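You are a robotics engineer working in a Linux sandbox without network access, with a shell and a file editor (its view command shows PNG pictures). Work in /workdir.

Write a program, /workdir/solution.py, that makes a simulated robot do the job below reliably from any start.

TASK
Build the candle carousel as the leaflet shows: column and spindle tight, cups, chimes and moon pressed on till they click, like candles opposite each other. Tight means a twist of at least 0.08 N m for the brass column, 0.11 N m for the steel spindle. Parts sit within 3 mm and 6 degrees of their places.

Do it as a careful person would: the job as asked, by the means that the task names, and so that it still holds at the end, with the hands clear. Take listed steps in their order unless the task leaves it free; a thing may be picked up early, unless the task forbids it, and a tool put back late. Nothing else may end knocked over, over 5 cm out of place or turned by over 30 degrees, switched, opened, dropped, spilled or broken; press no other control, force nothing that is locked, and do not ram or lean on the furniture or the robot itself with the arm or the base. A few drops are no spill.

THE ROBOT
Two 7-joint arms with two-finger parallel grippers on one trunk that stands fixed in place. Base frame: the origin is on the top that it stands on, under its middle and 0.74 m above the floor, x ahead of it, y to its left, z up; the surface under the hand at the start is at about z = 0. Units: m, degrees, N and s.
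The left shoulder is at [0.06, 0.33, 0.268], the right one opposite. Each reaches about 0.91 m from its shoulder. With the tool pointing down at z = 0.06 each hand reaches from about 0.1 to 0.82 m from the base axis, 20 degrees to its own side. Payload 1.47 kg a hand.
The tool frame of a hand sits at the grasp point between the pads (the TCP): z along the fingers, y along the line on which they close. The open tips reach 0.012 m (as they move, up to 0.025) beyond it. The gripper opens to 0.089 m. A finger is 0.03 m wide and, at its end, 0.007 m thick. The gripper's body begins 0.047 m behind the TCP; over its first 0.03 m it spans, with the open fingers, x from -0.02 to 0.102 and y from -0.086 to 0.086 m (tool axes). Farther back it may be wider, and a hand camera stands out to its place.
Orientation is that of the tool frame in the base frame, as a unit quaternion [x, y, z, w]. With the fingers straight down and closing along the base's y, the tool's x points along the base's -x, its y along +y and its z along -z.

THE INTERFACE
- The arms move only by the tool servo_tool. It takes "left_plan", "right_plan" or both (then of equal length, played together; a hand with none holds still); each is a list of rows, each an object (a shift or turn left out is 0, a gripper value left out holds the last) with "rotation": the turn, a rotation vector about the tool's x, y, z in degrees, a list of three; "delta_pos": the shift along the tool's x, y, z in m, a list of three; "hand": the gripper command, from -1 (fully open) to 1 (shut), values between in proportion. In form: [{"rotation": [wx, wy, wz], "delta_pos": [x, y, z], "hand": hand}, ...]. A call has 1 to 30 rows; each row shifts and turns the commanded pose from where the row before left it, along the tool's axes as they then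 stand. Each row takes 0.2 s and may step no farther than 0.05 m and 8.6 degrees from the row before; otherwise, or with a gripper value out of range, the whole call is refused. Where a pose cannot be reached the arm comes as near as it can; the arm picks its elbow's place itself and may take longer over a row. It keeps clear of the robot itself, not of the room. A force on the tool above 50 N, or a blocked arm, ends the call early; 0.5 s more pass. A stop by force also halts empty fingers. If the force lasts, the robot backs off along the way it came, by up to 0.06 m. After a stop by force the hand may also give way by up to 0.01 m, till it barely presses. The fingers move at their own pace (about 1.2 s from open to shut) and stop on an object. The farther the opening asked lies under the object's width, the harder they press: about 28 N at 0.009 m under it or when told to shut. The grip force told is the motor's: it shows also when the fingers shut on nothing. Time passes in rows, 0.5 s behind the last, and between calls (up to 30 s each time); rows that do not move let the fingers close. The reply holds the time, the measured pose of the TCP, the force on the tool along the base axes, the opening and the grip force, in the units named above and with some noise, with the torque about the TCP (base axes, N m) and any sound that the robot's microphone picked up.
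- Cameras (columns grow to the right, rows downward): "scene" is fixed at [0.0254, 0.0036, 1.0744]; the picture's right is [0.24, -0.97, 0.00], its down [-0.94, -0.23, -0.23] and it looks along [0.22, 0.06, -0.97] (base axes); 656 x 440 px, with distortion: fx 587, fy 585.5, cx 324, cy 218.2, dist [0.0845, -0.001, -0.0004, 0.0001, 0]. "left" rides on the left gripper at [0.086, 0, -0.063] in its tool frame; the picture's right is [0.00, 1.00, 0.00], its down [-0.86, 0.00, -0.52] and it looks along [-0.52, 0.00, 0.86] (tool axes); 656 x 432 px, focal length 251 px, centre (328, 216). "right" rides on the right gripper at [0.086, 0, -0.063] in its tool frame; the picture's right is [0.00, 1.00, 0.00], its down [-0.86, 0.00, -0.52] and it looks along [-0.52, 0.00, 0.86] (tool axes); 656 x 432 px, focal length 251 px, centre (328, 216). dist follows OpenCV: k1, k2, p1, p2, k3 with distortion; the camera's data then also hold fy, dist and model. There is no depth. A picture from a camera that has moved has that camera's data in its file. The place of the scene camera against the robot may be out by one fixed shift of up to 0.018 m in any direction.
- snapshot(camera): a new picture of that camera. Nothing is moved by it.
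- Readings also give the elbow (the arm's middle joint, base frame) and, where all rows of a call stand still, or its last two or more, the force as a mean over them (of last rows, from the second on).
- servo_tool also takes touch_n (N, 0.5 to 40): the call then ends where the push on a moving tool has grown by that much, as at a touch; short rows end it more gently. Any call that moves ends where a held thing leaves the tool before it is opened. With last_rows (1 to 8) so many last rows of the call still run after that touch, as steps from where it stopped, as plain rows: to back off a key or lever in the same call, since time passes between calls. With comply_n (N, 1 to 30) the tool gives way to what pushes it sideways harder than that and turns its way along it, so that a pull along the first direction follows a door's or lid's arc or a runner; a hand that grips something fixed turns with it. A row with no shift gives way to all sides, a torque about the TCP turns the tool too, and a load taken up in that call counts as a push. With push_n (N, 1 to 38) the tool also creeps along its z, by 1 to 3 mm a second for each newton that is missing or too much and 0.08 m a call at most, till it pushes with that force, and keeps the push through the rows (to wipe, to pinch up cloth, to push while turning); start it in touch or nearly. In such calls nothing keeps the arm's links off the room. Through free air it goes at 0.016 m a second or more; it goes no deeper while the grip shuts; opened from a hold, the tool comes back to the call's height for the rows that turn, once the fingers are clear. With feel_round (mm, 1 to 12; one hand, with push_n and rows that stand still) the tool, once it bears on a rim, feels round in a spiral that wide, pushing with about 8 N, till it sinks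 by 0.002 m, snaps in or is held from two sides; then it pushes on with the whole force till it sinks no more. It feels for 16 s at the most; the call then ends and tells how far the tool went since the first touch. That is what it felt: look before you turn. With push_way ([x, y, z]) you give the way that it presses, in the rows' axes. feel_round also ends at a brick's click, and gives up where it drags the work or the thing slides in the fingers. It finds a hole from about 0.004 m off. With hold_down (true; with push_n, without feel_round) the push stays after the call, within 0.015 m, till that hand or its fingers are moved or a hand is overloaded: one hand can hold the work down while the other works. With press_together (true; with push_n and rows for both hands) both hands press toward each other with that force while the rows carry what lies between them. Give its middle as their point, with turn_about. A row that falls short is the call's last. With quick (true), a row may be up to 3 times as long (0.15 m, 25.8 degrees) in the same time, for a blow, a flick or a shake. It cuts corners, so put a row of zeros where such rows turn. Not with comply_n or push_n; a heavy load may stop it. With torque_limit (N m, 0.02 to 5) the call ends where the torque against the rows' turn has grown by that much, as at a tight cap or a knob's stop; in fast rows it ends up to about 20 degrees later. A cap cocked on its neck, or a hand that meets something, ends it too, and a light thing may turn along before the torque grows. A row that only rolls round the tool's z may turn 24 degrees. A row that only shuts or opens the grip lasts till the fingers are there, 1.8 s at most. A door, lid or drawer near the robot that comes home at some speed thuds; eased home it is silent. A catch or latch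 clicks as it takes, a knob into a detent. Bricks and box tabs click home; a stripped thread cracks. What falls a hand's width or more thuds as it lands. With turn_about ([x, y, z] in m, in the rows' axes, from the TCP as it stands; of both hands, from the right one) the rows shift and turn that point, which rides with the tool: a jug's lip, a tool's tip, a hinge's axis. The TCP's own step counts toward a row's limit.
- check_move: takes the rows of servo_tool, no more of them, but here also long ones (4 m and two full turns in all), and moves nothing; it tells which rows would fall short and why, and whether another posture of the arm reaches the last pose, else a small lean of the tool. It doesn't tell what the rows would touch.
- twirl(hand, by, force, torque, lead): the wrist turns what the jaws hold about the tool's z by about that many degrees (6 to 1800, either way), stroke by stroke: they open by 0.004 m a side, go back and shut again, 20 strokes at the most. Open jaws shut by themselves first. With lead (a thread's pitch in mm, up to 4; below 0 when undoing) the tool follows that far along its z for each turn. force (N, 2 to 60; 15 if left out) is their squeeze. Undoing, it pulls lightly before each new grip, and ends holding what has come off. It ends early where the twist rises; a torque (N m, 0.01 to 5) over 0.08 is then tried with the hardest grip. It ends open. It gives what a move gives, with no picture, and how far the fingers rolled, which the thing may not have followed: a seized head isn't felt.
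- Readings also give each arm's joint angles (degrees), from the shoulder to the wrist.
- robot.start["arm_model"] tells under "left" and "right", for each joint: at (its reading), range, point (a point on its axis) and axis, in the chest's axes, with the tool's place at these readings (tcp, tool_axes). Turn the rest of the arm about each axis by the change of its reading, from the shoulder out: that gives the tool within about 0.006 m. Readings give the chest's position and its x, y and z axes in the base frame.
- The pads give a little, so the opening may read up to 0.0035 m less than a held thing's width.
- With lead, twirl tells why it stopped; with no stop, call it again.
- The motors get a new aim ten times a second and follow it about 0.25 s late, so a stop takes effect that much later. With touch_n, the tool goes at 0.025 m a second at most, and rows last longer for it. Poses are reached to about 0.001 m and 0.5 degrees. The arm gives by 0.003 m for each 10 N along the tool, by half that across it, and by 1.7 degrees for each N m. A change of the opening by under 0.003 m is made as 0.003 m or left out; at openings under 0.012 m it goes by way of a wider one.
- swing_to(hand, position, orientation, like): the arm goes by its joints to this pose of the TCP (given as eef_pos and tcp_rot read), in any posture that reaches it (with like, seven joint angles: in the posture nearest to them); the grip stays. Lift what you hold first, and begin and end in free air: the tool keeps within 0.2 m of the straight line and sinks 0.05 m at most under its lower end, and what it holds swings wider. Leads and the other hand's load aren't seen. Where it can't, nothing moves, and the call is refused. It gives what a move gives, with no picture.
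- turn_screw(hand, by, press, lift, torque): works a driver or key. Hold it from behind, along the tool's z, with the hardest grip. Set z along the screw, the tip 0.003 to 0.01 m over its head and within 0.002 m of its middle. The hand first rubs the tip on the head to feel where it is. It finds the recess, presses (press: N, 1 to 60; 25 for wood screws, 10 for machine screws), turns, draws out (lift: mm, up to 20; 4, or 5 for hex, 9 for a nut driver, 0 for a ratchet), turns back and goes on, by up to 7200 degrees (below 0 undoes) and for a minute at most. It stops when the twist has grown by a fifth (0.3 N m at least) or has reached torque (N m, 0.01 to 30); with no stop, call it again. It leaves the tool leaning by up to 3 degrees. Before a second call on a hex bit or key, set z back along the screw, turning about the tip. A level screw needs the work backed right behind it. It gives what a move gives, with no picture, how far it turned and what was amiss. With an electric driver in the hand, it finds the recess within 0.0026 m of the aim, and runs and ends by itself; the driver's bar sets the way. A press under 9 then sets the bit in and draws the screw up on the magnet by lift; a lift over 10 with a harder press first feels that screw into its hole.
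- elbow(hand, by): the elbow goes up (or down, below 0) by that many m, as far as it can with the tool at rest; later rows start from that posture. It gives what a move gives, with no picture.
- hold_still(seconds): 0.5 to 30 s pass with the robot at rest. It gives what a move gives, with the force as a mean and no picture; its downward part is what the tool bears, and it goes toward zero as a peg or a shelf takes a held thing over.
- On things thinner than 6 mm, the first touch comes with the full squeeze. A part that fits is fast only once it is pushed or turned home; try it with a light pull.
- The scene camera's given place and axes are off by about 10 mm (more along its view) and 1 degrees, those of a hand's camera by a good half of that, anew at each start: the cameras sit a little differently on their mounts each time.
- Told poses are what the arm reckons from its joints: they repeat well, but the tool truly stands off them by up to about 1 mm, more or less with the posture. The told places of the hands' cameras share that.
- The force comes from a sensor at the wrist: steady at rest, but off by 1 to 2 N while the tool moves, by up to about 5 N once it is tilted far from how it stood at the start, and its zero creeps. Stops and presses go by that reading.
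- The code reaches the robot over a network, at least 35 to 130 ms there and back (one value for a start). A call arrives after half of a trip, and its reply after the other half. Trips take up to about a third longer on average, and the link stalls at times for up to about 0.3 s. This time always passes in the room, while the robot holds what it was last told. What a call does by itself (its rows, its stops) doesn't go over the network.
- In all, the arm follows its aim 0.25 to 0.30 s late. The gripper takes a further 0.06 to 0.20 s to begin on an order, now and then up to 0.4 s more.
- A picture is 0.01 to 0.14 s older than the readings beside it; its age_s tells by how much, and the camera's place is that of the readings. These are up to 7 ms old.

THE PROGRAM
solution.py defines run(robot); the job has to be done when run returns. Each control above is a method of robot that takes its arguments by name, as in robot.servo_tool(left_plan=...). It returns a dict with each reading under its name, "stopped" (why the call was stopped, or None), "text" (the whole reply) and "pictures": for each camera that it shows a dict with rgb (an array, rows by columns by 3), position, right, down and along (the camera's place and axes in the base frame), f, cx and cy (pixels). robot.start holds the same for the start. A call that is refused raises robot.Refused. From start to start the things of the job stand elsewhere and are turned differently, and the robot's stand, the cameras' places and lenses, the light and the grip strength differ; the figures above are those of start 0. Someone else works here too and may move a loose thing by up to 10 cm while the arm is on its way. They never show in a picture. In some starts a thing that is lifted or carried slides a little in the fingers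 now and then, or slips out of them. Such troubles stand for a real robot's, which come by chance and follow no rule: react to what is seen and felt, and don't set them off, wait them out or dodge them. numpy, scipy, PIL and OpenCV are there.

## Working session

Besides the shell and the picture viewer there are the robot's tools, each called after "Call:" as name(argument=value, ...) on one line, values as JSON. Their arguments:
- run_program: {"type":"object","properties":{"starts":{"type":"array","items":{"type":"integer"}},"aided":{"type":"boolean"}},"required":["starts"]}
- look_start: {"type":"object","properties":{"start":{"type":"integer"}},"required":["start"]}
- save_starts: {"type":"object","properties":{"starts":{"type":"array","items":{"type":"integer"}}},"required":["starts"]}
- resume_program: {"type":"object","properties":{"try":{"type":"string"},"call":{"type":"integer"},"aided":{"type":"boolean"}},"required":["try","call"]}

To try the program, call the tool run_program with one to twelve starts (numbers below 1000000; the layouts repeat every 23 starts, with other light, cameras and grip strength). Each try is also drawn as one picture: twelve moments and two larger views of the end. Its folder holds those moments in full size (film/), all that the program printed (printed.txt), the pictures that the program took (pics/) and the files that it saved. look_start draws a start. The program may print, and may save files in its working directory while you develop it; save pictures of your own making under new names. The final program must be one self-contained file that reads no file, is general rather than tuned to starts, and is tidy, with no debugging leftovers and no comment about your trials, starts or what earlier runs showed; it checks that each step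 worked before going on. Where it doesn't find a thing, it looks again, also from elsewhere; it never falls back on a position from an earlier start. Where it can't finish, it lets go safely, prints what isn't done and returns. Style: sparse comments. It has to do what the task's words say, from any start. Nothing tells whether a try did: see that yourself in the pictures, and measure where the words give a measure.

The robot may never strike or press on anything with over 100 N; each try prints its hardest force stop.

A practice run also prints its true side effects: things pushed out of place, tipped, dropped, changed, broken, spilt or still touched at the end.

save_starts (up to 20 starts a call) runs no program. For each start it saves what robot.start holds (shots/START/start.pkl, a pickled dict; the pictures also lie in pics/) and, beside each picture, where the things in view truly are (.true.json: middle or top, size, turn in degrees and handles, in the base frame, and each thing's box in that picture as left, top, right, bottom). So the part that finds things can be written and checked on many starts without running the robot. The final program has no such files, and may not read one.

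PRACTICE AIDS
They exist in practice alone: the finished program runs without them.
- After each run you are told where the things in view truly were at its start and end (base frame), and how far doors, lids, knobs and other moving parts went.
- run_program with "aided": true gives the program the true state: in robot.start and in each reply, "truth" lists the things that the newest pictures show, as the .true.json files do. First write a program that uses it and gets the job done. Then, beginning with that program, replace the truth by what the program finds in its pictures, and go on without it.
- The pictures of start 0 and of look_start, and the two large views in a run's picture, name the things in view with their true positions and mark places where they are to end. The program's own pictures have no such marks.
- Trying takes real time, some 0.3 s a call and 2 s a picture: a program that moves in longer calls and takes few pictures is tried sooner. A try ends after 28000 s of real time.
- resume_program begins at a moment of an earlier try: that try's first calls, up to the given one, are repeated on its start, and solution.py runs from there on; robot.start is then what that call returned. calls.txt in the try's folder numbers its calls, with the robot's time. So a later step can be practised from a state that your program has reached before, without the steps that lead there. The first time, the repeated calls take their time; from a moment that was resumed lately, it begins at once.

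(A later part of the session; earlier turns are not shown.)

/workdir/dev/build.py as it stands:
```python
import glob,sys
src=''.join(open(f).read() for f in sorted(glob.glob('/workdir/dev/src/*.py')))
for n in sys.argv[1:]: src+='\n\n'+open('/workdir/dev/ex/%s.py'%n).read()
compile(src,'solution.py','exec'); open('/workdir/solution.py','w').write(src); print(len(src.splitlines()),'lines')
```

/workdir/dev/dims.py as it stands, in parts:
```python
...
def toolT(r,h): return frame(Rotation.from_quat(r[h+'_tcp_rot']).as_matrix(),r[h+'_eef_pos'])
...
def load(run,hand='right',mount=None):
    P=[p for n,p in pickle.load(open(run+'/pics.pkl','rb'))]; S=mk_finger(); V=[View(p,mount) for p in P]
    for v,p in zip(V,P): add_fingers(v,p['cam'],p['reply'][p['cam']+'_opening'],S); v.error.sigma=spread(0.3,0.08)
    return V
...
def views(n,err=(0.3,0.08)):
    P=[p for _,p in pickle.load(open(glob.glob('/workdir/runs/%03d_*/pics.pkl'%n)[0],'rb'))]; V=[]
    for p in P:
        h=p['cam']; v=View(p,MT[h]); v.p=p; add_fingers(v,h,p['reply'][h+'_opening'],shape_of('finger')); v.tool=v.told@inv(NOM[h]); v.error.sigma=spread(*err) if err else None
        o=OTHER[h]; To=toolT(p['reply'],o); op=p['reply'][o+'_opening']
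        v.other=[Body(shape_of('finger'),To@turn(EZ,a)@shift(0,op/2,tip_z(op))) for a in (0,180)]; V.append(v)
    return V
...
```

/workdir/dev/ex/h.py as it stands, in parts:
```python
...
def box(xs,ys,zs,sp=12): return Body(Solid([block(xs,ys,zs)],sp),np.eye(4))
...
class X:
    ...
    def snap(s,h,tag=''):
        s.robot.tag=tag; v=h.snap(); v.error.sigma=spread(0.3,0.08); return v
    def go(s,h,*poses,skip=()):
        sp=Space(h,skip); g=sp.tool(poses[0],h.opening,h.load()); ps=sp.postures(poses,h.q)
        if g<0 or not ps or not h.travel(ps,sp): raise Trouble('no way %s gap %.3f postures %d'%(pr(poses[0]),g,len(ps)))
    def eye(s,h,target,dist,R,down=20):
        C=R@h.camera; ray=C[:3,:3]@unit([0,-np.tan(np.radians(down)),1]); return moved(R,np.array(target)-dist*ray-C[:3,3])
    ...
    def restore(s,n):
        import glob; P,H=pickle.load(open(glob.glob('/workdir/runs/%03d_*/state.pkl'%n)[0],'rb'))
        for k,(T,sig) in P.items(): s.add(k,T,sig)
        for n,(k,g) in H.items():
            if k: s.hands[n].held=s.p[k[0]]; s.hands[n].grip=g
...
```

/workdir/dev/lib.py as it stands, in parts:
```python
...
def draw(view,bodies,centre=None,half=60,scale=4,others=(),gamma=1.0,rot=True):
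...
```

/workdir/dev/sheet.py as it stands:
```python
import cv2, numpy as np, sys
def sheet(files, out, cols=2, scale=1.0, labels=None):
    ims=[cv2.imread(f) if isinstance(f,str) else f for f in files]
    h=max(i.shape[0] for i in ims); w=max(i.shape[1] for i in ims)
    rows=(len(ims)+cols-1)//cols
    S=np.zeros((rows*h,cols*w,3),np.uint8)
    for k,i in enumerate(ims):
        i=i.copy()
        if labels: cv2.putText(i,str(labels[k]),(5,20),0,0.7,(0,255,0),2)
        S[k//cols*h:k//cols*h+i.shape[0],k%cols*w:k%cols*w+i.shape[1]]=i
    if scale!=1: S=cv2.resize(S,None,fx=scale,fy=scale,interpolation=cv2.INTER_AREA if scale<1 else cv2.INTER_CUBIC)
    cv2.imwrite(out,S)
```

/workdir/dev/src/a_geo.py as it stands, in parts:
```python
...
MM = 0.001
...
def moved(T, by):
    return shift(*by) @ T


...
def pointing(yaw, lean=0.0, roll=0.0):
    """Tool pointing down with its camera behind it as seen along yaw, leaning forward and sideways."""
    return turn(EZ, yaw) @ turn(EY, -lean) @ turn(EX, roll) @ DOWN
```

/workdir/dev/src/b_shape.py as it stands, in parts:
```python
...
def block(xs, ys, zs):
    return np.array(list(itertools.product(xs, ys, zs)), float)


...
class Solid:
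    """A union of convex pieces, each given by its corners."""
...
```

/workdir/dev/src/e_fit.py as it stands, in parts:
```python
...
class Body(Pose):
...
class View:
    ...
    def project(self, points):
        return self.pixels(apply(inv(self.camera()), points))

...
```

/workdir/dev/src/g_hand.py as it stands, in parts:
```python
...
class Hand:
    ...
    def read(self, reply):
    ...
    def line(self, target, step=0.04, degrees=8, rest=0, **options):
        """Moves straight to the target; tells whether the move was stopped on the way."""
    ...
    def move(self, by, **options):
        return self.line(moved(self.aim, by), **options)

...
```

```bash
cd /workdir && cat > /tmp/t.py <<'E'
exec(open('/workdir/dev/dims.py').read())
V=views(22); print([(i,t) for i,(t,_) in enumerate(pickle.load(open('runs/022_start0/pics.pkl','rb')))])
ims=[draw(V[i],[],half=(100,75),scale=2.6,centre=V[i].project((0.2595,0.0705,0.18))) for i in (0,6,7,14,15,16)]
sheet(ims,'dev/v/a.png',cols=3)
L=pickle.load(open('runs/022_start0/log.pkl','rb'))
for n,name,k,r in L:
    if 29<=n<=37 or 56<=n<=65:
        T=toolT(r,'right'); print(n,T[:3,3]*1000,r['right_joint angles'],(T[:3,:3]@np.sum([row.get('delta_pos',[0,0,0]) for row in k.get('right_plan',[{}])],0))*1000,len(k.get('right_plan',[])))
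E
python3 /tmp/t.py
```

```text
[(0, 'done'), (1, 'find'), (2, 'find'), (3, 'pre'), (4, 'shut'), (5, 'held'), (6, 'over'), (7, 'in'), (8, 'done'), (9, 'find'), (10, 'find'), (11, 'pre'), (12, 'shut'), (13, 'held'), (14, 'over'), (15, 'in'), (16, 'done')]
29 [284.3  65.5 250. ] [48.3, 5.1, 1.2, 108.0, 21.9, 80.5, 52.5] [0. 0. 0.] 0
30 [284.7  64.9 229.6] [48.2, 5.7, 1.3, 110.6, 22.4, 77.3, 51.0] [  0.01   0.05 -20.  ] 4
32 [284.4  65.9 227.6] [48.2, 5.9, 1.4, 110.6, 22.5, 77.0, 51.0] [-0.69  0.97 -2.02] 1
33 [283.   66.4 225.5] [48.3, 6.0, 1.5, 111.0, 22.5, 76.6, 51.0] [-0.46  0.22 -1.98] 1
34 [284.6  65.7 224.1] [48.2, 6.1, 1.4, 111.1, 22.5, 76.4, 50.8] [ 0.61 -0.16 -1.95] 1
35 [284.2  67.  222.7] [48.3, 6.2, 1.5, 111.1, 22.6, 76.2, 50.8] [-0.66  0.36 -1.98] 1
36 [283.6  66.2 222.6] [48.2, 5.9, 1.5, 111.5, 22.7, 75.9, 50.7] [-0.29 -0.71 -2.04] 1
56 [243.1  60.5 249.7] [30.2, 11.6, 29.4, 100.4, 9.6, 91.7, -149.8] [0. 0. 0.] 0
57 [242.9  60.  229.9] [30.2, 12.3, 29.4, 102.9, 9.3, 88.7, -150.3] [  0.07   0.   -20.  ] 4
59 [241.6  61.  227.9] [30.3, 12.4, 29.5, 103.2, 9.3, 88.4, -150.1] [-1.54  0.49 -1.97] 1
60 [240.8  60.3 225.8] [30.3, 12.3, 29.5, 103.6, 9.3, 88.0, -150.2] [-0.46 -0.3  -1.97] 1
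61 [242.   60.9 223.6] [30.3, 12.5, 29.4, 103.6, 9.2, 87.7, -150.2] [ 0.11  0.24 -2.01] 1
62 [240.5  60.4 222.2] [30.3, 12.4, 29.5, 104.1, 9.3, 87.4, -150.2] [-0.8  -0.24 -2.05] 1
63 [240.3  60.5 221. ] [30.4, 12.5, 29.5, 104.1, 9.3, 87.3, -150.2] [ 0.4   0.17 -2.02] 1
64 [240.6  61.1 220.7] [30.4, 12.7, 29.5, 104.0, 9.2, 87.3, -150.2] [ 0.45  0.08 -2.02] 1
```

View /workdir/dev/v/a.png

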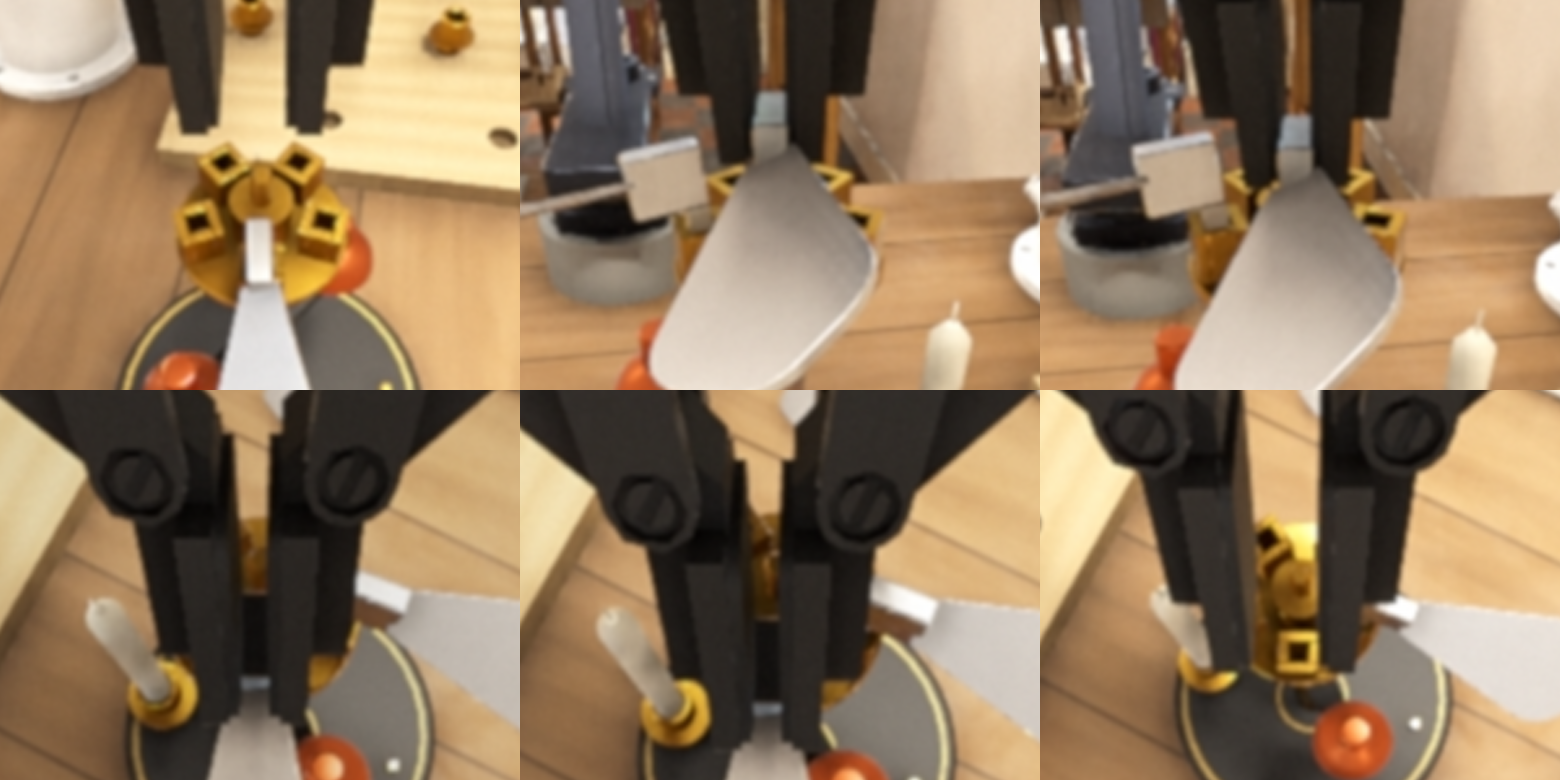

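```bash
cd /workdir
cat > dev/ex/e1.py <<'E'
def main(x,L,R):
    x.restore(22); globals().update(x.p); rng=np.random.default_rng(0)
    for T in (moved(pointing(146,-10),(0.27,0.06,0.30)),):
        x.go(R,T)
        for step,up in ((0.004,0.012),(0.001,0.012),(0.003,0.006),(0.0015,0.003)):
            E=[]
            for i in range(8):
                A=moved(T,np.r_[rng.normal(size=2)*0.6*MM,0]); R.line(moved(A,(0,0,up)),step=0.006); e0=R.T[:3,3]-R.aim[:3,3]
                R.line(A,step=step); e1=R.T[:3,3]-A[:3,3]; R.line(A,rest=3); e2=R.T[:3,3]-A[:3,3]; E.append(np.r_[e0,e1,e2]*1000)
            E=np.array(E); print(step,up,'mean',E.mean(0),'\n     std',E.std(0))
        for k in range(4):
            A=moved(T,np.r_[rng.normal(size=2)*0.6*MM,0]); R.line(moved(A,(0,0,0.012)),step=0.006); R.line(A,step=0.004,rest=1); out=[]
            for i in range(5):
                e=A[:3,3]-R.T[:3,3]; out.append('%.1f %.1f %.1f'%tuple(e*1000)); e[2]=0; R.move(0.6*e,rest=1)
            print(' | '.join(out))
        for k in range(4):
            A=moved(T,np.r_[rng.normal(size=2)*0.6*MM,0]); B=A; out=[]
            for i in range(4):
                R.line(moved(B,(0.003,0.003,0.008)),step=0.008); R.line(B,step=0.004); e=A[:3,3]-R.T[:3,3]; out.append('%.1f %.1f %.1f'%tuple(e*1000)); B=moved(B,e)
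            print(' / '.join(out))
E
python3 dev/build.py h e1; wc -l runs/022_start0/calls.txt
```

```text
974 lines
650 runs/022_start0/calls.txt
```

Call:
resume_program(try="022_start0", call=650, aided=true)

```text
start 0: the program ran to its end; ended at 1114 s after 157 calls; force stops 0; side effects: none; picture: runs/023_start0/film.png
truly, at the start (base frame, m): carousel base middle [0.259, 0.071, 0.013], turned -34.0 degrees; purple spell candle middle [0.205, 0.416, 0.054], turned -90.0 degrees; white spell candle middle [0.275, 0.416, 0.054], turned -90.0 degrees; purple spell candle middle [0.345, 0.416, 0.054], turned -90.0 degrees; white spell candle middle [0.415, 0.416, 0.054], turned -90.0 degrees; bell bar middle [0.172, -0.118, 0.028], turned 103.0 degrees; rotor hub middle [0.359, -0.094, 0.035], turned -27.0 degrees; rotor vane middle [0.071, -0.189, 0.01], turned -135.0 degrees; rotor vane middle [0.252, -0.273, 0.02], turned -90.0 degrees; rotor vane middle [0.31, -0.273, 0.02], turned -90.0 degrees; rotor vane middle [0.368, -0.273, 0.02], turned -90.0 degrees; rotor vane middle [0.468, -0.306, 0.01], turned -113.0 degrees; candle cup middle [0.205, 0.341, 0.032], turned -90.0 degrees; candle cup middle [0.275, 0.341, 0.032], turned -90.0 degrees; candle cup middle [0.345, 0.341, 0.032], turned -90.0 degrees; candle cup middle [0.415, 0.341, 0.032], turned -90.0 degrees
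truly, at the end (base frame, m): carousel base middle [0.259, 0.071, 0.013], turned -34.0 degrees; purple spell candle middle [0.205, 0.416, 0.054], turned -90.0 degrees; white spell candle middle [0.248, 0.128, 0.077], turned 146.0 degrees; purple spell candle middle [0.345, 0.416, 0.054], turned -90.0 degrees; white spell candle middle [0.415, 0.416, 0.054], turned -90.0 degrees; bell bar middle [0.259, 0.071, 0.099], turned 56.0 degrees; rotor hub middle [0.259, 0.071, 0.175], turned -62.0 degrees; rotor vane middle [0.071, -0.189, 0.01], turned -135.0 degrees; rotor vane middle [0.311, 0.062, 0.179], turned -8.0 degrees; rotor vane middle [0.267, 0.017, 0.179], turned -80.0 degrees; rotor vane middle [0.159, -0.046, 0.01], turned -94.0 degrees; rotor vane middle [0.468, -0.306, 0.01], turned -113.0 degrees; candle cup middle [0.205, 0.341, 0.032], turned -90.0 degrees; candle cup middle [0.248, 0.128, 0.028], turned 146.0 degrees; candle cup middle [0.345, 0.341, 0.032], turned -90.0 degrees; candle cup middle [0.415, 0.341, 0.032], turned -90.0 degrees
0.004 0.012 mean [-0.    0.05  0.12 -0.02  0.17 -0.01 -0.01  0.17  0.16] 
     std [0.23 0.24 0.19 0.33 0.25 0.25 0.31 0.24 0.26]
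0.001 0.012 mean [ 0.26 -0.01  0.13  0.04  0.23  0.01  0.08  0.24  0.08] 
     std [0.25 0.23 0.25 0.2  0.21 0.34 0.2  0.21 0.28]
0.003 0.006 mean [ 0.19  0.16  0.22  0.08 -0.03 -0.22  0.13  0.07  0.03] 
     std [0.27 0.23 0.31 0.35 0.17 0.3  0.36 0.17 0.26]
0.0015 0.003 mean [ 0.07  0.2   0.13  0.04  0.2  -0.07  0.06  0.21  0.01] 
     std [0.35 0.26 0.23 0.25 0.17 0.43 0.27 0.19 0.39]
0.1 -0.1 -0.2 | 0.1 -0.1 -0.3 | 0.1 -0.1 -0.3 | 0.1 -0.1 -0.3 | 0.1 -0.1 -0.3
-0.3 0.1 0.4 | -0.3 -0.0 0.3 | -0.3 -0.0 0.3 | 0.9 0.2 0.4 | -0.4 -0.0 0.5
-0.1 -0.0 -0.2 | -0.1 -0.0 -0.3 | -0.1 -0.0 -0.3 | 0.9 0.4 -0.2 | -0.3 -0.1 -0.3
-0.5 -0.4 0.3 | 0.6 -0.4 0.0 | -0.7 0.5 0.0 | 0.6 0.0 -0.1 | -0.3 -0.3 0.0
-0.2 0.1 0.0 / 0.5 -0.5 -0.1 / -0.4 0.4 0.0 / -0.1 -0.3 0.1
0.4 -0.1 -0.2 / -0.8 0.1 -0.1 / 0.4 -0.5 0.0 / 0.1 0.9 0.5
0.3 0.1 -0.5 / 0.0 -0.4 -0.1 / 0.0 0.4 0.2 / -0.4 -0.3 0.4
0.2 0.5 0.0 / -0.1 -0.8 -0.4 / -0.3 0.4 0.1 / 0.4 0.0 0.3
calls 157 wall 141 cpu 1
```

```bash
cd /workdir
cat > /tmp/t.py <<'E'
exec(open('/workdir/dev/lib.py').read())
ims=[]
for k in range(23):
    S=pickle.load(open('shots/%d/start.pkl'%k,'rb')); p=S['pictures']['scene']
    X,Y=np.meshgrid(np.arange(0.85,-0.15,-0.0038),np.arange(0.75,-0.7,-0.0038),indexing='ij'); P=np.stack([X,Y,0*X],-1).reshape(-1,3)-p['position']
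    L=P@np.c_[p['right'],p['down'],p['along']]; xy=L[:,:2]/L[:,2:]; r2=(xy**2).sum(1,keepdims=True); uv=(xy*(1+p['dist'][0]*r2)*[p['f'],p['fy']]+[p['cx'],p['cy']]).reshape(*X.shape,2).astype(np.float32)
    im=cv2.remap(p['rgb'][:,:,::-1].copy(),uv[...,0],uv[...,1],cv2.INTER_AREA)
    for y in (0.5,): cv2.line(im,(int((0.75-y)/0.0038),0),(int((0.75-y)/0.0038),8),(0,255,0))
    for x in (0.5,0): cv2.line(im,(0,int((0.85-x)/0.0038)),(8,int((0.85-x)/0.0038)),(0,255,0))
    ims.append(im); print(k,S['left_eef_pos'],S['right_eef_pos'],end=' ; ')
sheet(ims,'dev/v/a.png',cols=5,labels=[str(k) for k in range(23)])
E
python3 /tmp/t.py | cut -c1-900
```

```text
0 [0.3975, 0.4235, 0.2914] [0.463, -0.0022, 0.2418] ; 1 [0.4482, 0.2902, 0.2699] [0.3656, -0.1407, 0.3151] ; 2 [0.4289, 0.1742, 0.2633] [0.417, -0.2019, 0.288] ; 3 [0.347, 0.1808, 0.3409] [0.3797, -0.0963, 0.3373] ; 4 [0.4624, 0.4579, 0.292] [0.3881, -0.0542, 0.3136] ; 5 [0.3671, 0.1374, 0.3218] [0.3798, -0.2645, 0.3502] ; 6 [0.388, 0.2524, 0.3317] [0.4507, -0.1057, 0.2846] ; 7 [0.4551, 0.4317, 0.2602] [0.4628, -0.01, 0.3362] ; 8 [0.462, 0.0265, 0.2726] [0.3617, -0.2887, 0.3306] ; 9 [0.459, 0.2476, 0.2689] [0.4474, -0.1171, 0.2475] ; 10 [0.4449, 0.1294, 0.2726] [0.4102, -0.2137, 0.3005] ; 11 [0.5181, 0.3645, 0.259] [0.3834, -0.0798, 0.3394] ; 12 [0.363, 0.1469, 0.3446] [0.4041, -0.2249, 0.2916] ; 13 [0.4484, 0.1149, 0.2795] [0.2784, -0.6652, 0.2963] ; 14 [0.3808, 0.0903, 0.2862] [0.3429, -0.1894, 0.3461] ; 15 [0.3834, 0.2591, 0.3417] [0.4536, -0.0927, 0.2719] ; 16 [0.3539, 0.2984, 0.3481
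```

View /workdir/dev/v/a.png

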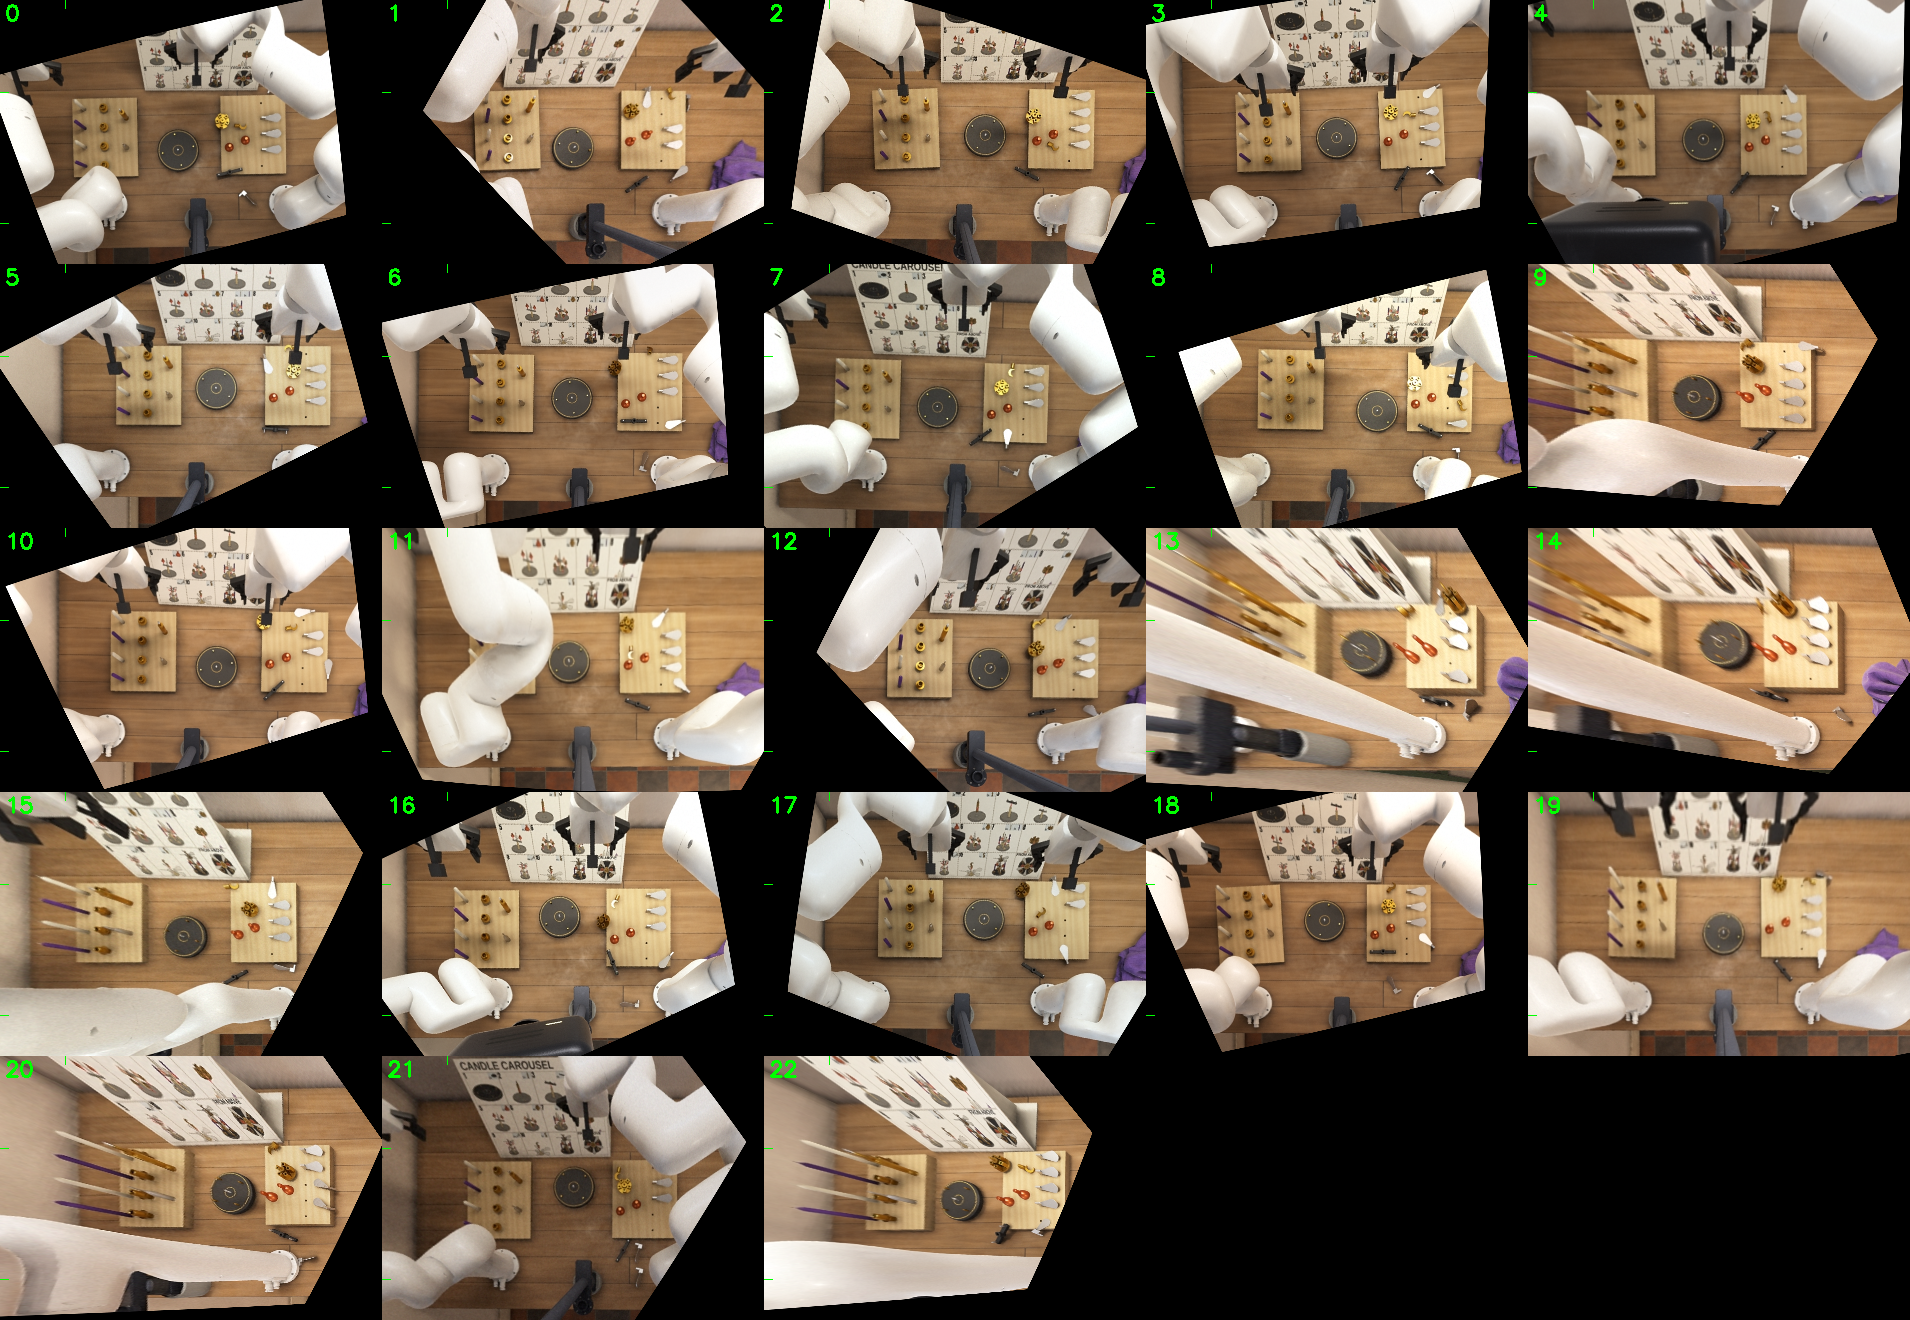

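```bash
cd /workdir && python3 - <<'E'
import pickle
for k in range(23):
    S=pickle.load(open('shots/%d/start.pkl'%k,'rb'))
    print(k,[(round(S['pictures'][h]['f'],1),S['pictures'][h]['cx'],S['pictures'][h]['cy'],S['pictures'][h]['rgb'].shape[:2],'dist' in S['pictures'][h]) for h in ('left','right')],S['chest position']) if k<3 or S['pictures']['left']['f']!=f0 or 'dist' in S['pictures']['left'] else 0
    f0=S['pictures']['left']['f']
print(list(S['pictures']['left']))
E
cat > dev/ex/e2.py <<'E'
LOOKS=((0.32,0.04,20),(0.30,0.04,110),(0.33,0.24,80),(0.30,0.27,0),(0.45,0.27,0),(0.40,0.2,-60),(0.24,0.2,170),(0.11,0.16,160),(0.15,0.46,170))
def main(x,L,R):
    x.boards=[]; x.fixtures=[box((-300,900),(-900,900),(-50,0),400),box((100,550),(-500,500),(0,110),60),box((-120,85),(-60,60),(0,135)),box((-110,25),(-30,30),(0,900),40),box((-900,900),(560,600),(0,1500),400),
        Body(Solid([np.vstack([block((470,),(-400,300),(0,)),block((630,),(-400,300),(270,)),block((760,),(-400,300),(0,))])],30),np.eye(4))]
    x.fixtures[0].shape; x.parts=[]
    x.go(L,moved(pointing(-30,0),(0.3,0.33,0.3)))
    for h,side in ((R,-1),(L,1)):
        for i,(a,b,yaw) in enumerate(LOOKS):
            if h is L and i>6: break
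            try: x.go(h,x.eye(h,(a,b*side,0.02),0.27,pointing(-yaw*side),down=15))
            except Trouble as e: print(h.name,i,e); continue
            x.snap(h,'survey')
        x.go(h,moved(pointing(-30*side,0),(0.3,0.33*side,0.3)))
_run=run
def run(robot):
    global S0
    S0=robot.start; _run(robot)
E
python3 dev/build.py h e2
```

```text
0 [(251.2, 328.0, 216.0, (432, 656), False), (251.2, 328.0, 216.0, (432, 656), False)] [-0.0001, -0.0002, 0.2679]
1 [(251.2, 328.0, 216.0, (432, 656), False), (251.2, 328.0, 216.0, (432, 656), False)] [-0.0, 0.0, 0.2682]
2 [(251.2, 328.0, 216.0, (432, 656), False), (251.2, 328.0, 216.0, (432, 656), False)] [-0.0002, -0.0001, 0.268]
['position', 'right', 'down', 'along', 'f', 'cx', 'cy', 'age_s', 'rgb']
971 lines
```

Call:
run_program(starts=[0,1,2,3], aided=true)

```text
start 0: the program ran to its end; ended at 66 s after 35 calls; force stops 0; side effects: none; picture: runs/024_start0/film.png
truly, at the start (base frame, m): carousel base middle [0.259, 0.071, 0.013], turned -34.0 degrees; purple spell candle middle [0.205, 0.416, 0.054], turned -90.0 degrees; white spell candle middle [0.275, 0.416, 0.054], turned -90.0 degrees; purple spell candle middle [0.345, 0.416, 0.054], turned -90.0 degrees; white spell candle middle [0.415, 0.416, 0.054], turned -90.0 degrees; bell bar middle [0.172, -0.118, 0.028], turned 103.0 degrees; rotor hub middle [0.359, -0.094, 0.035], turned -27.0 degrees; rotor vane middle [0.071, -0.189, 0.01], turned -135.0 degrees; rotor vane middle [0.252, -0.273, 0.02], turned -90.0 degrees; rotor vane middle [0.31, -0.273, 0.02], turned -90.0 degrees; rotor vane middle [0.368, -0.273, 0.02], turned -90.0 degrees; rotor vane middle [0.468, -0.306, 0.01], turned -113.0 degrees; candle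 cup middle [0.205, 0.341, 0.032], turned -90.0 degrees; candle cup middle [0.275, 0.341, 0.032], turned -90.0 degrees; candle cup middle [0.345, 0.341, 0.032], turned -90.0 degrees; candle cup middle [0.415, 0.341, 0.032], turned -90.0 degrees
truly, at the end (base frame, m): carousel base middle [0.259, 0.071, 0.013], turned -34.0 degrees; purple spell candle middle [0.205, 0.416, 0.054], turned -90.0 degrees; white spell candle middle [0.275, 0.416, 0.054], turned -90.0 degrees; purple spell candle middle [0.345, 0.416, 0.054], turned -90.0 degrees; white spell candle middle [0.415, 0.416, 0.054], turned -90.0 degrees; bell bar middle [0.172, -0.118, 0.028], turned 103.0 degrees; rotor hub middle [0.359, -0.094, 0.035], turned -27.0 degrees; rotor vane middle [0.071, -0.189, 0.01], turned -135.0 degrees; rotor vane middle [0.252, -0.273, 0.02], turned -90.0 degrees; rotor vane middle [0.31, -0.273, 0.02], turned -90.0 degrees; rotor vane middle [0.368, -0.273, 0.02], turned -90.0 degrees; rotor vane middle [0.468, -0.306, 0.01], turned -113.0 degrees; candle cup middle [0.205, 0.341, 0.032], turned -90.0 degrees; candle cup middle [0.275, 0.341, 0.032], turned -90.0 degrees; candle cup middle [0.345, 0.341, 0.032], turned -90.0 degrees; candle cup middle [0.415, 0.341, 0.032], turned -90.0 degrees
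calls 35 wall 51 cpu 1

start 1: the program ran to its end; ended at 69 s after 35 calls; force stops 0; side effects: none; picture: runs/024_start1/film.png
truly, at the start (base frame, m): carousel base middle [0.294, 0.037, 0.013], turned 124.0 degrees; purple spell candle middle [0.249, 0.358, 0.054], turned -88.0 degrees; white spell candle middle [0.319, 0.36, 0.054], turned -88.0 degrees; purple spell candle middle [0.388, 0.363, 0.054], turned -88.0 degrees; white spell candle middle [0.458, 0.365, 0.054], turned -88.0 degrees; bell bar middle [0.16, -0.207, 0.01], turned -54.0 degrees; rotor hub middle [0.425, -0.169, 0.035], turned -96.0 degrees; rotor vane middle [0.196, -0.358, 0.014], turned -48.0 degrees; rotor vane middle [0.302, -0.323, 0.02], turned -90.0 degrees; rotor vane middle [0.36, -0.323, 0.02], turned -90.0 degrees; rotor vane middle [0.465, -0.387, 0.01], turned 167.0 degrees; rotor vane middle [0.477, -0.229, 0.018], turned 180.0 degrees; candle cup middle [0.251, 0.283, 0.032], turned -88.0 degrees; candle cup middle [0.321, 0.285, 0.032], turned -88.0 degrees; candle cup middle [0.391, 0.288, 0.032], turned -88.0 degrees; candle cup middle [0.461, 0.29, 0.032], turned -88.0 degrees
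truly, at the end (base frame, m): carousel base middle [0.294, 0.037, 0.013], turned 124.0 degrees; purple spell candle middle [0.249, 0.358, 0.054], turned -88.0 degrees; white spell candle middle [0.319, 0.36, 0.054], turned -88.0 degrees; purple spell candle middle [0.388, 0.363, 0.054], turned -88.0 degrees; white spell candle middle [0.458, 0.365, 0.054], turned -88.0 degrees; bell bar middle [0.16, -0.207, 0.01], turned -54.0 degrees; rotor hub middle [0.425, -0.169, 0.035], turned -96.0 degrees; rotor vane middle [0.196, -0.358, 0.014], turned -48.0 degrees; rotor vane middle [0.302, -0.323, 0.02], turned -90.0 degrees; rotor vane middle [0.36, -0.323, 0.02], turned -90.0 degrees; rotor vane middle [0.465, -0.387, 0.01], turned 167.0 degrees; rotor vane middle [0.477, -0.229, 0.018], turned 180.0 degrees; candle cup middle [0.251, 0.283, 0.032], turned -88.0 degrees; candle cup middle [0.321, 0.285, 0.032], turned -88.0 degrees; candle cup middle [0.391, 0.288, 0.032], turned -88.0 degrees; candle cup middle [0.461, 0.29, 0.032], turned -88.0 degrees
calls 35 wall 53 cpu 1

start 2: the program ran to its end; ended at 69 s after 35 calls; force stops 0; side effects: none; picture: runs/024_start2/film.png
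truly, at the start (base frame, m): carousel base middle [0.335, -0.08, 0.013], turned 13.0 degrees; purple spell candle middle [0.244, 0.282, 0.054], turned -87.0 degrees; white spell candle middle [0.314, 0.285, 0.054], turned -87.0 degrees; purple spell candle middle [0.384, 0.289, 0.054], turned -87.0 degrees; white spell candle middle [0.454, 0.292, 0.054], turned -87.0 degrees; bell bar middle [0.197, -0.24, 0.01], turned 64.0 degrees; rotor hub middle [0.402, -0.253, 0.035], turned 66.0 degrees; rotor vane middle [0.302, -0.423, 0.02], turned -90.0 degrees; rotor vane middle [0.36, -0.423, 0.02], turned -90.0 degrees; rotor vane middle [0.418, -0.423, 0.02], turned -90.0 degrees; rotor vane middle [0.476, -0.423, 0.02], turned -90.0 degrees; candle cup middle [0.248, 0.207, 0.032], turned -87.0 degrees; candle cup middle [0.318, 0.21, 0.032], turned -87.0 degrees; candle cup middle [0.388, 0.214, 0.032], turned -87.0 degrees; candle cup middle [0.458, 0.217, 0.032], turned -87.0 degrees; brass column middle [0.427, 0.136, 0.058], turned -87.0 degrees
truly, at the end (base frame, m): carousel base middle [0.335, -0.08, 0.013], turned 13.0 degrees; purple spell candle middle [0.244, 0.282, 0.054], turned -87.0 degrees; white spell candle middle [0.314, 0.285, 0.054], turned -87.0 degrees; purple spell candle middle [0.384, 0.289, 0.054], turned -87.0 degrees; white spell candle middle [0.454, 0.292, 0.054], turned -87.0 degrees; bell bar middle [0.197, -0.24, 0.01], turned 64.0 degrees; rotor hub middle [0.402, -0.253, 0.035], turned 66.0 degrees; rotor vane middle [0.302, -0.423, 0.02], turned -90.0 degrees; rotor vane middle [0.36, -0.423, 0.02], turned -90.0 degrees; rotor vane middle [0.418, -0.423, 0.02], turned -90.0 degrees; rotor vane middle [0.476, -0.423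, 0.02], turned -90.0 degrees; candle cup middle [0.248, 0.207, 0.032], turned -87.0 degrees; candle cup middle [0.318, 0.21, 0.032], turned -87.0 degrees; candle cup middle [0.388, 0.214, 0.032], turned -87.0 degrees; candle cup middle [0.458, 0.217, 0.032], turned -87.0 degrees; brass column middle [0.427, 0.136, 0.058], turned -87.0 degrees
calls 35 wall 53 cpu 1

start 3: the program ran to its end; ended at 69 s after 35 calls; force stops 0; side effects: none; picture: runs/024_start3/film.png
truly, at the start (base frame, m): carousel base middle [0.333, 0.035, 0.013], turned 100.0 degrees; purple spell candle middle [0.255, 0.366, 0.054], turned -90.0 degrees; white spell candle middle [0.325, 0.366, 0.054], turned -90.0 degrees; purple spell candle middle [0.395, 0.366, 0.054], turned -90.0 degrees; white spell candle middle [0.465, 0.366, 0.054], turned -90.0 degrees; bell bar middle [0.172, -0.204, 0.019], turned 149.0 degrees; rotor hub middle [0.416, -0.167, 0.035], turned 170.0 degrees; rotor vane middle [0.171, -0.332, 0.01], turned -139.0 degrees; rotor vane middle [0.3, -0.31, 0.02], turned -90.0 degrees; rotor vane middle [0.358, -0.309, 0.02], turned -90.0 degrees; rotor vane middle [0.416, -0.308, 0.02], turned -89.0 degrees; rotor vane middle [0.498, -0.32, 0.014], turned 127.0 degrees; candle cup middle [0.255, 0.291, 0.032], turned -90.0 degrees; candle cup middle [0.325, 0.291, 0.032], turned -90.0 degrees; candle cup middle [0.395, 0.291, 0.032], turned -90.0 degrees; candle cup middle [0.465, 0.291, 0.032], turned -90.0 degrees
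truly, at the end (base frame, m): carousel base middle [0.333, 0.035, 0.013], turned 100.0 degrees; purple spell candle middle [0.255, 0.366, 0.054], turned -90.0 degrees; white spell candle middle [0.325, 0.366, 0.054], turned -90.0 degrees; purple spell candle middle [0.395, 0.366, 0.054], turned -90.0 degrees; white spell candle middle [0.465, 0.366, 0.054], turned -90.0 degrees; bell bar middle [0.172, -0.204, 0.019], turned 149.0 degrees; rotor hub middle [0.416, -0.167, 0.035], turned 170.0 degrees; rotor vane middle [0.171, -0.332, 0.01], turned -139.0 degrees; rotor vane middle [0.3, -0.31, 0.02], turned -90.0 degrees; rotor vane middle [0.358, -0.309, 0.02], turned -90.0 degrees; rotor vane middle [0.416, -0.308, 0.02], turned -89.0 degrees; rotor vane middle [0.498, -0.32, 0.014], turned 127.0 degrees; candle cup middle [0.255, 0.291, 0.032], turned -90.0 degrees; candle cup middle [0.325, 0.291, 0.032], turned -90.0 degrees; candle cup middle [0.395, 0.291, 0.032], turned -90.0 degrees; candle cup middle [0.465, 0.291, 0.032], turned -90.0 degrees
calls 35 wall 54 cpu 1
```

```bash
cd /workdir; ls -la --time-style=full-iso runs/02[4-7]*/printed.txt runs/02[4-7]*/solution.py
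```

```text
-rw-r--r-- 1 agent agent    23 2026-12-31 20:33:17.651292727 +0000 runs/024_start0/printed.txt
-rw-r--r-- 1 agent agent 49292 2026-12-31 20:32:25.443779606 +0000 runs/024_start0/solution.py
-rw-r--r-- 1 agent agent    23 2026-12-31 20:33:18.883106978 +0000 runs/024_start1/printed.txt
-rw-r--r-- 1 agent agent 49292 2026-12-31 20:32:25.283185581 +0000 runs/024_start1/solution.py
-rw-r--r-- 1 agent agent    23 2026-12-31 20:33:19.684876112 +0000 runs/024_start2/printed.txt
-rw-r--r-- 1 agent agent 49292 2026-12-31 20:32:25.668201936 +0000 runs/024_start2/solution.py
-rw-r--r-- 1 agent agent    23 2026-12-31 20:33:18.884253069 +0000 runs/024_start3/printed.txt
-rw-r--r-- 1 agent agent 49292 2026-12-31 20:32:24.464102825 +0000 runs/024_start3/solution.py
```

```bash
cd /workdir
cat > /tmp/t.py <<'E'
exec(open('/workdir/dev/lib.py').read())
P=pickle.load(open('runs/024_start3/pics.pkl','rb'))
sheet([cv2.resize(cv2.rotate(p['rgb'][:,:,::-1].copy(),cv2.ROTATE_180),None,fx=0.72,fy=0.72,interpolation=cv2.INTER_AREA) for _,p in P],'dev/v/a.png',cols=4,labels=[str(i) for i in range(len(P))])
E
python3 /tmp/t.py
```

```text
(no output)
```

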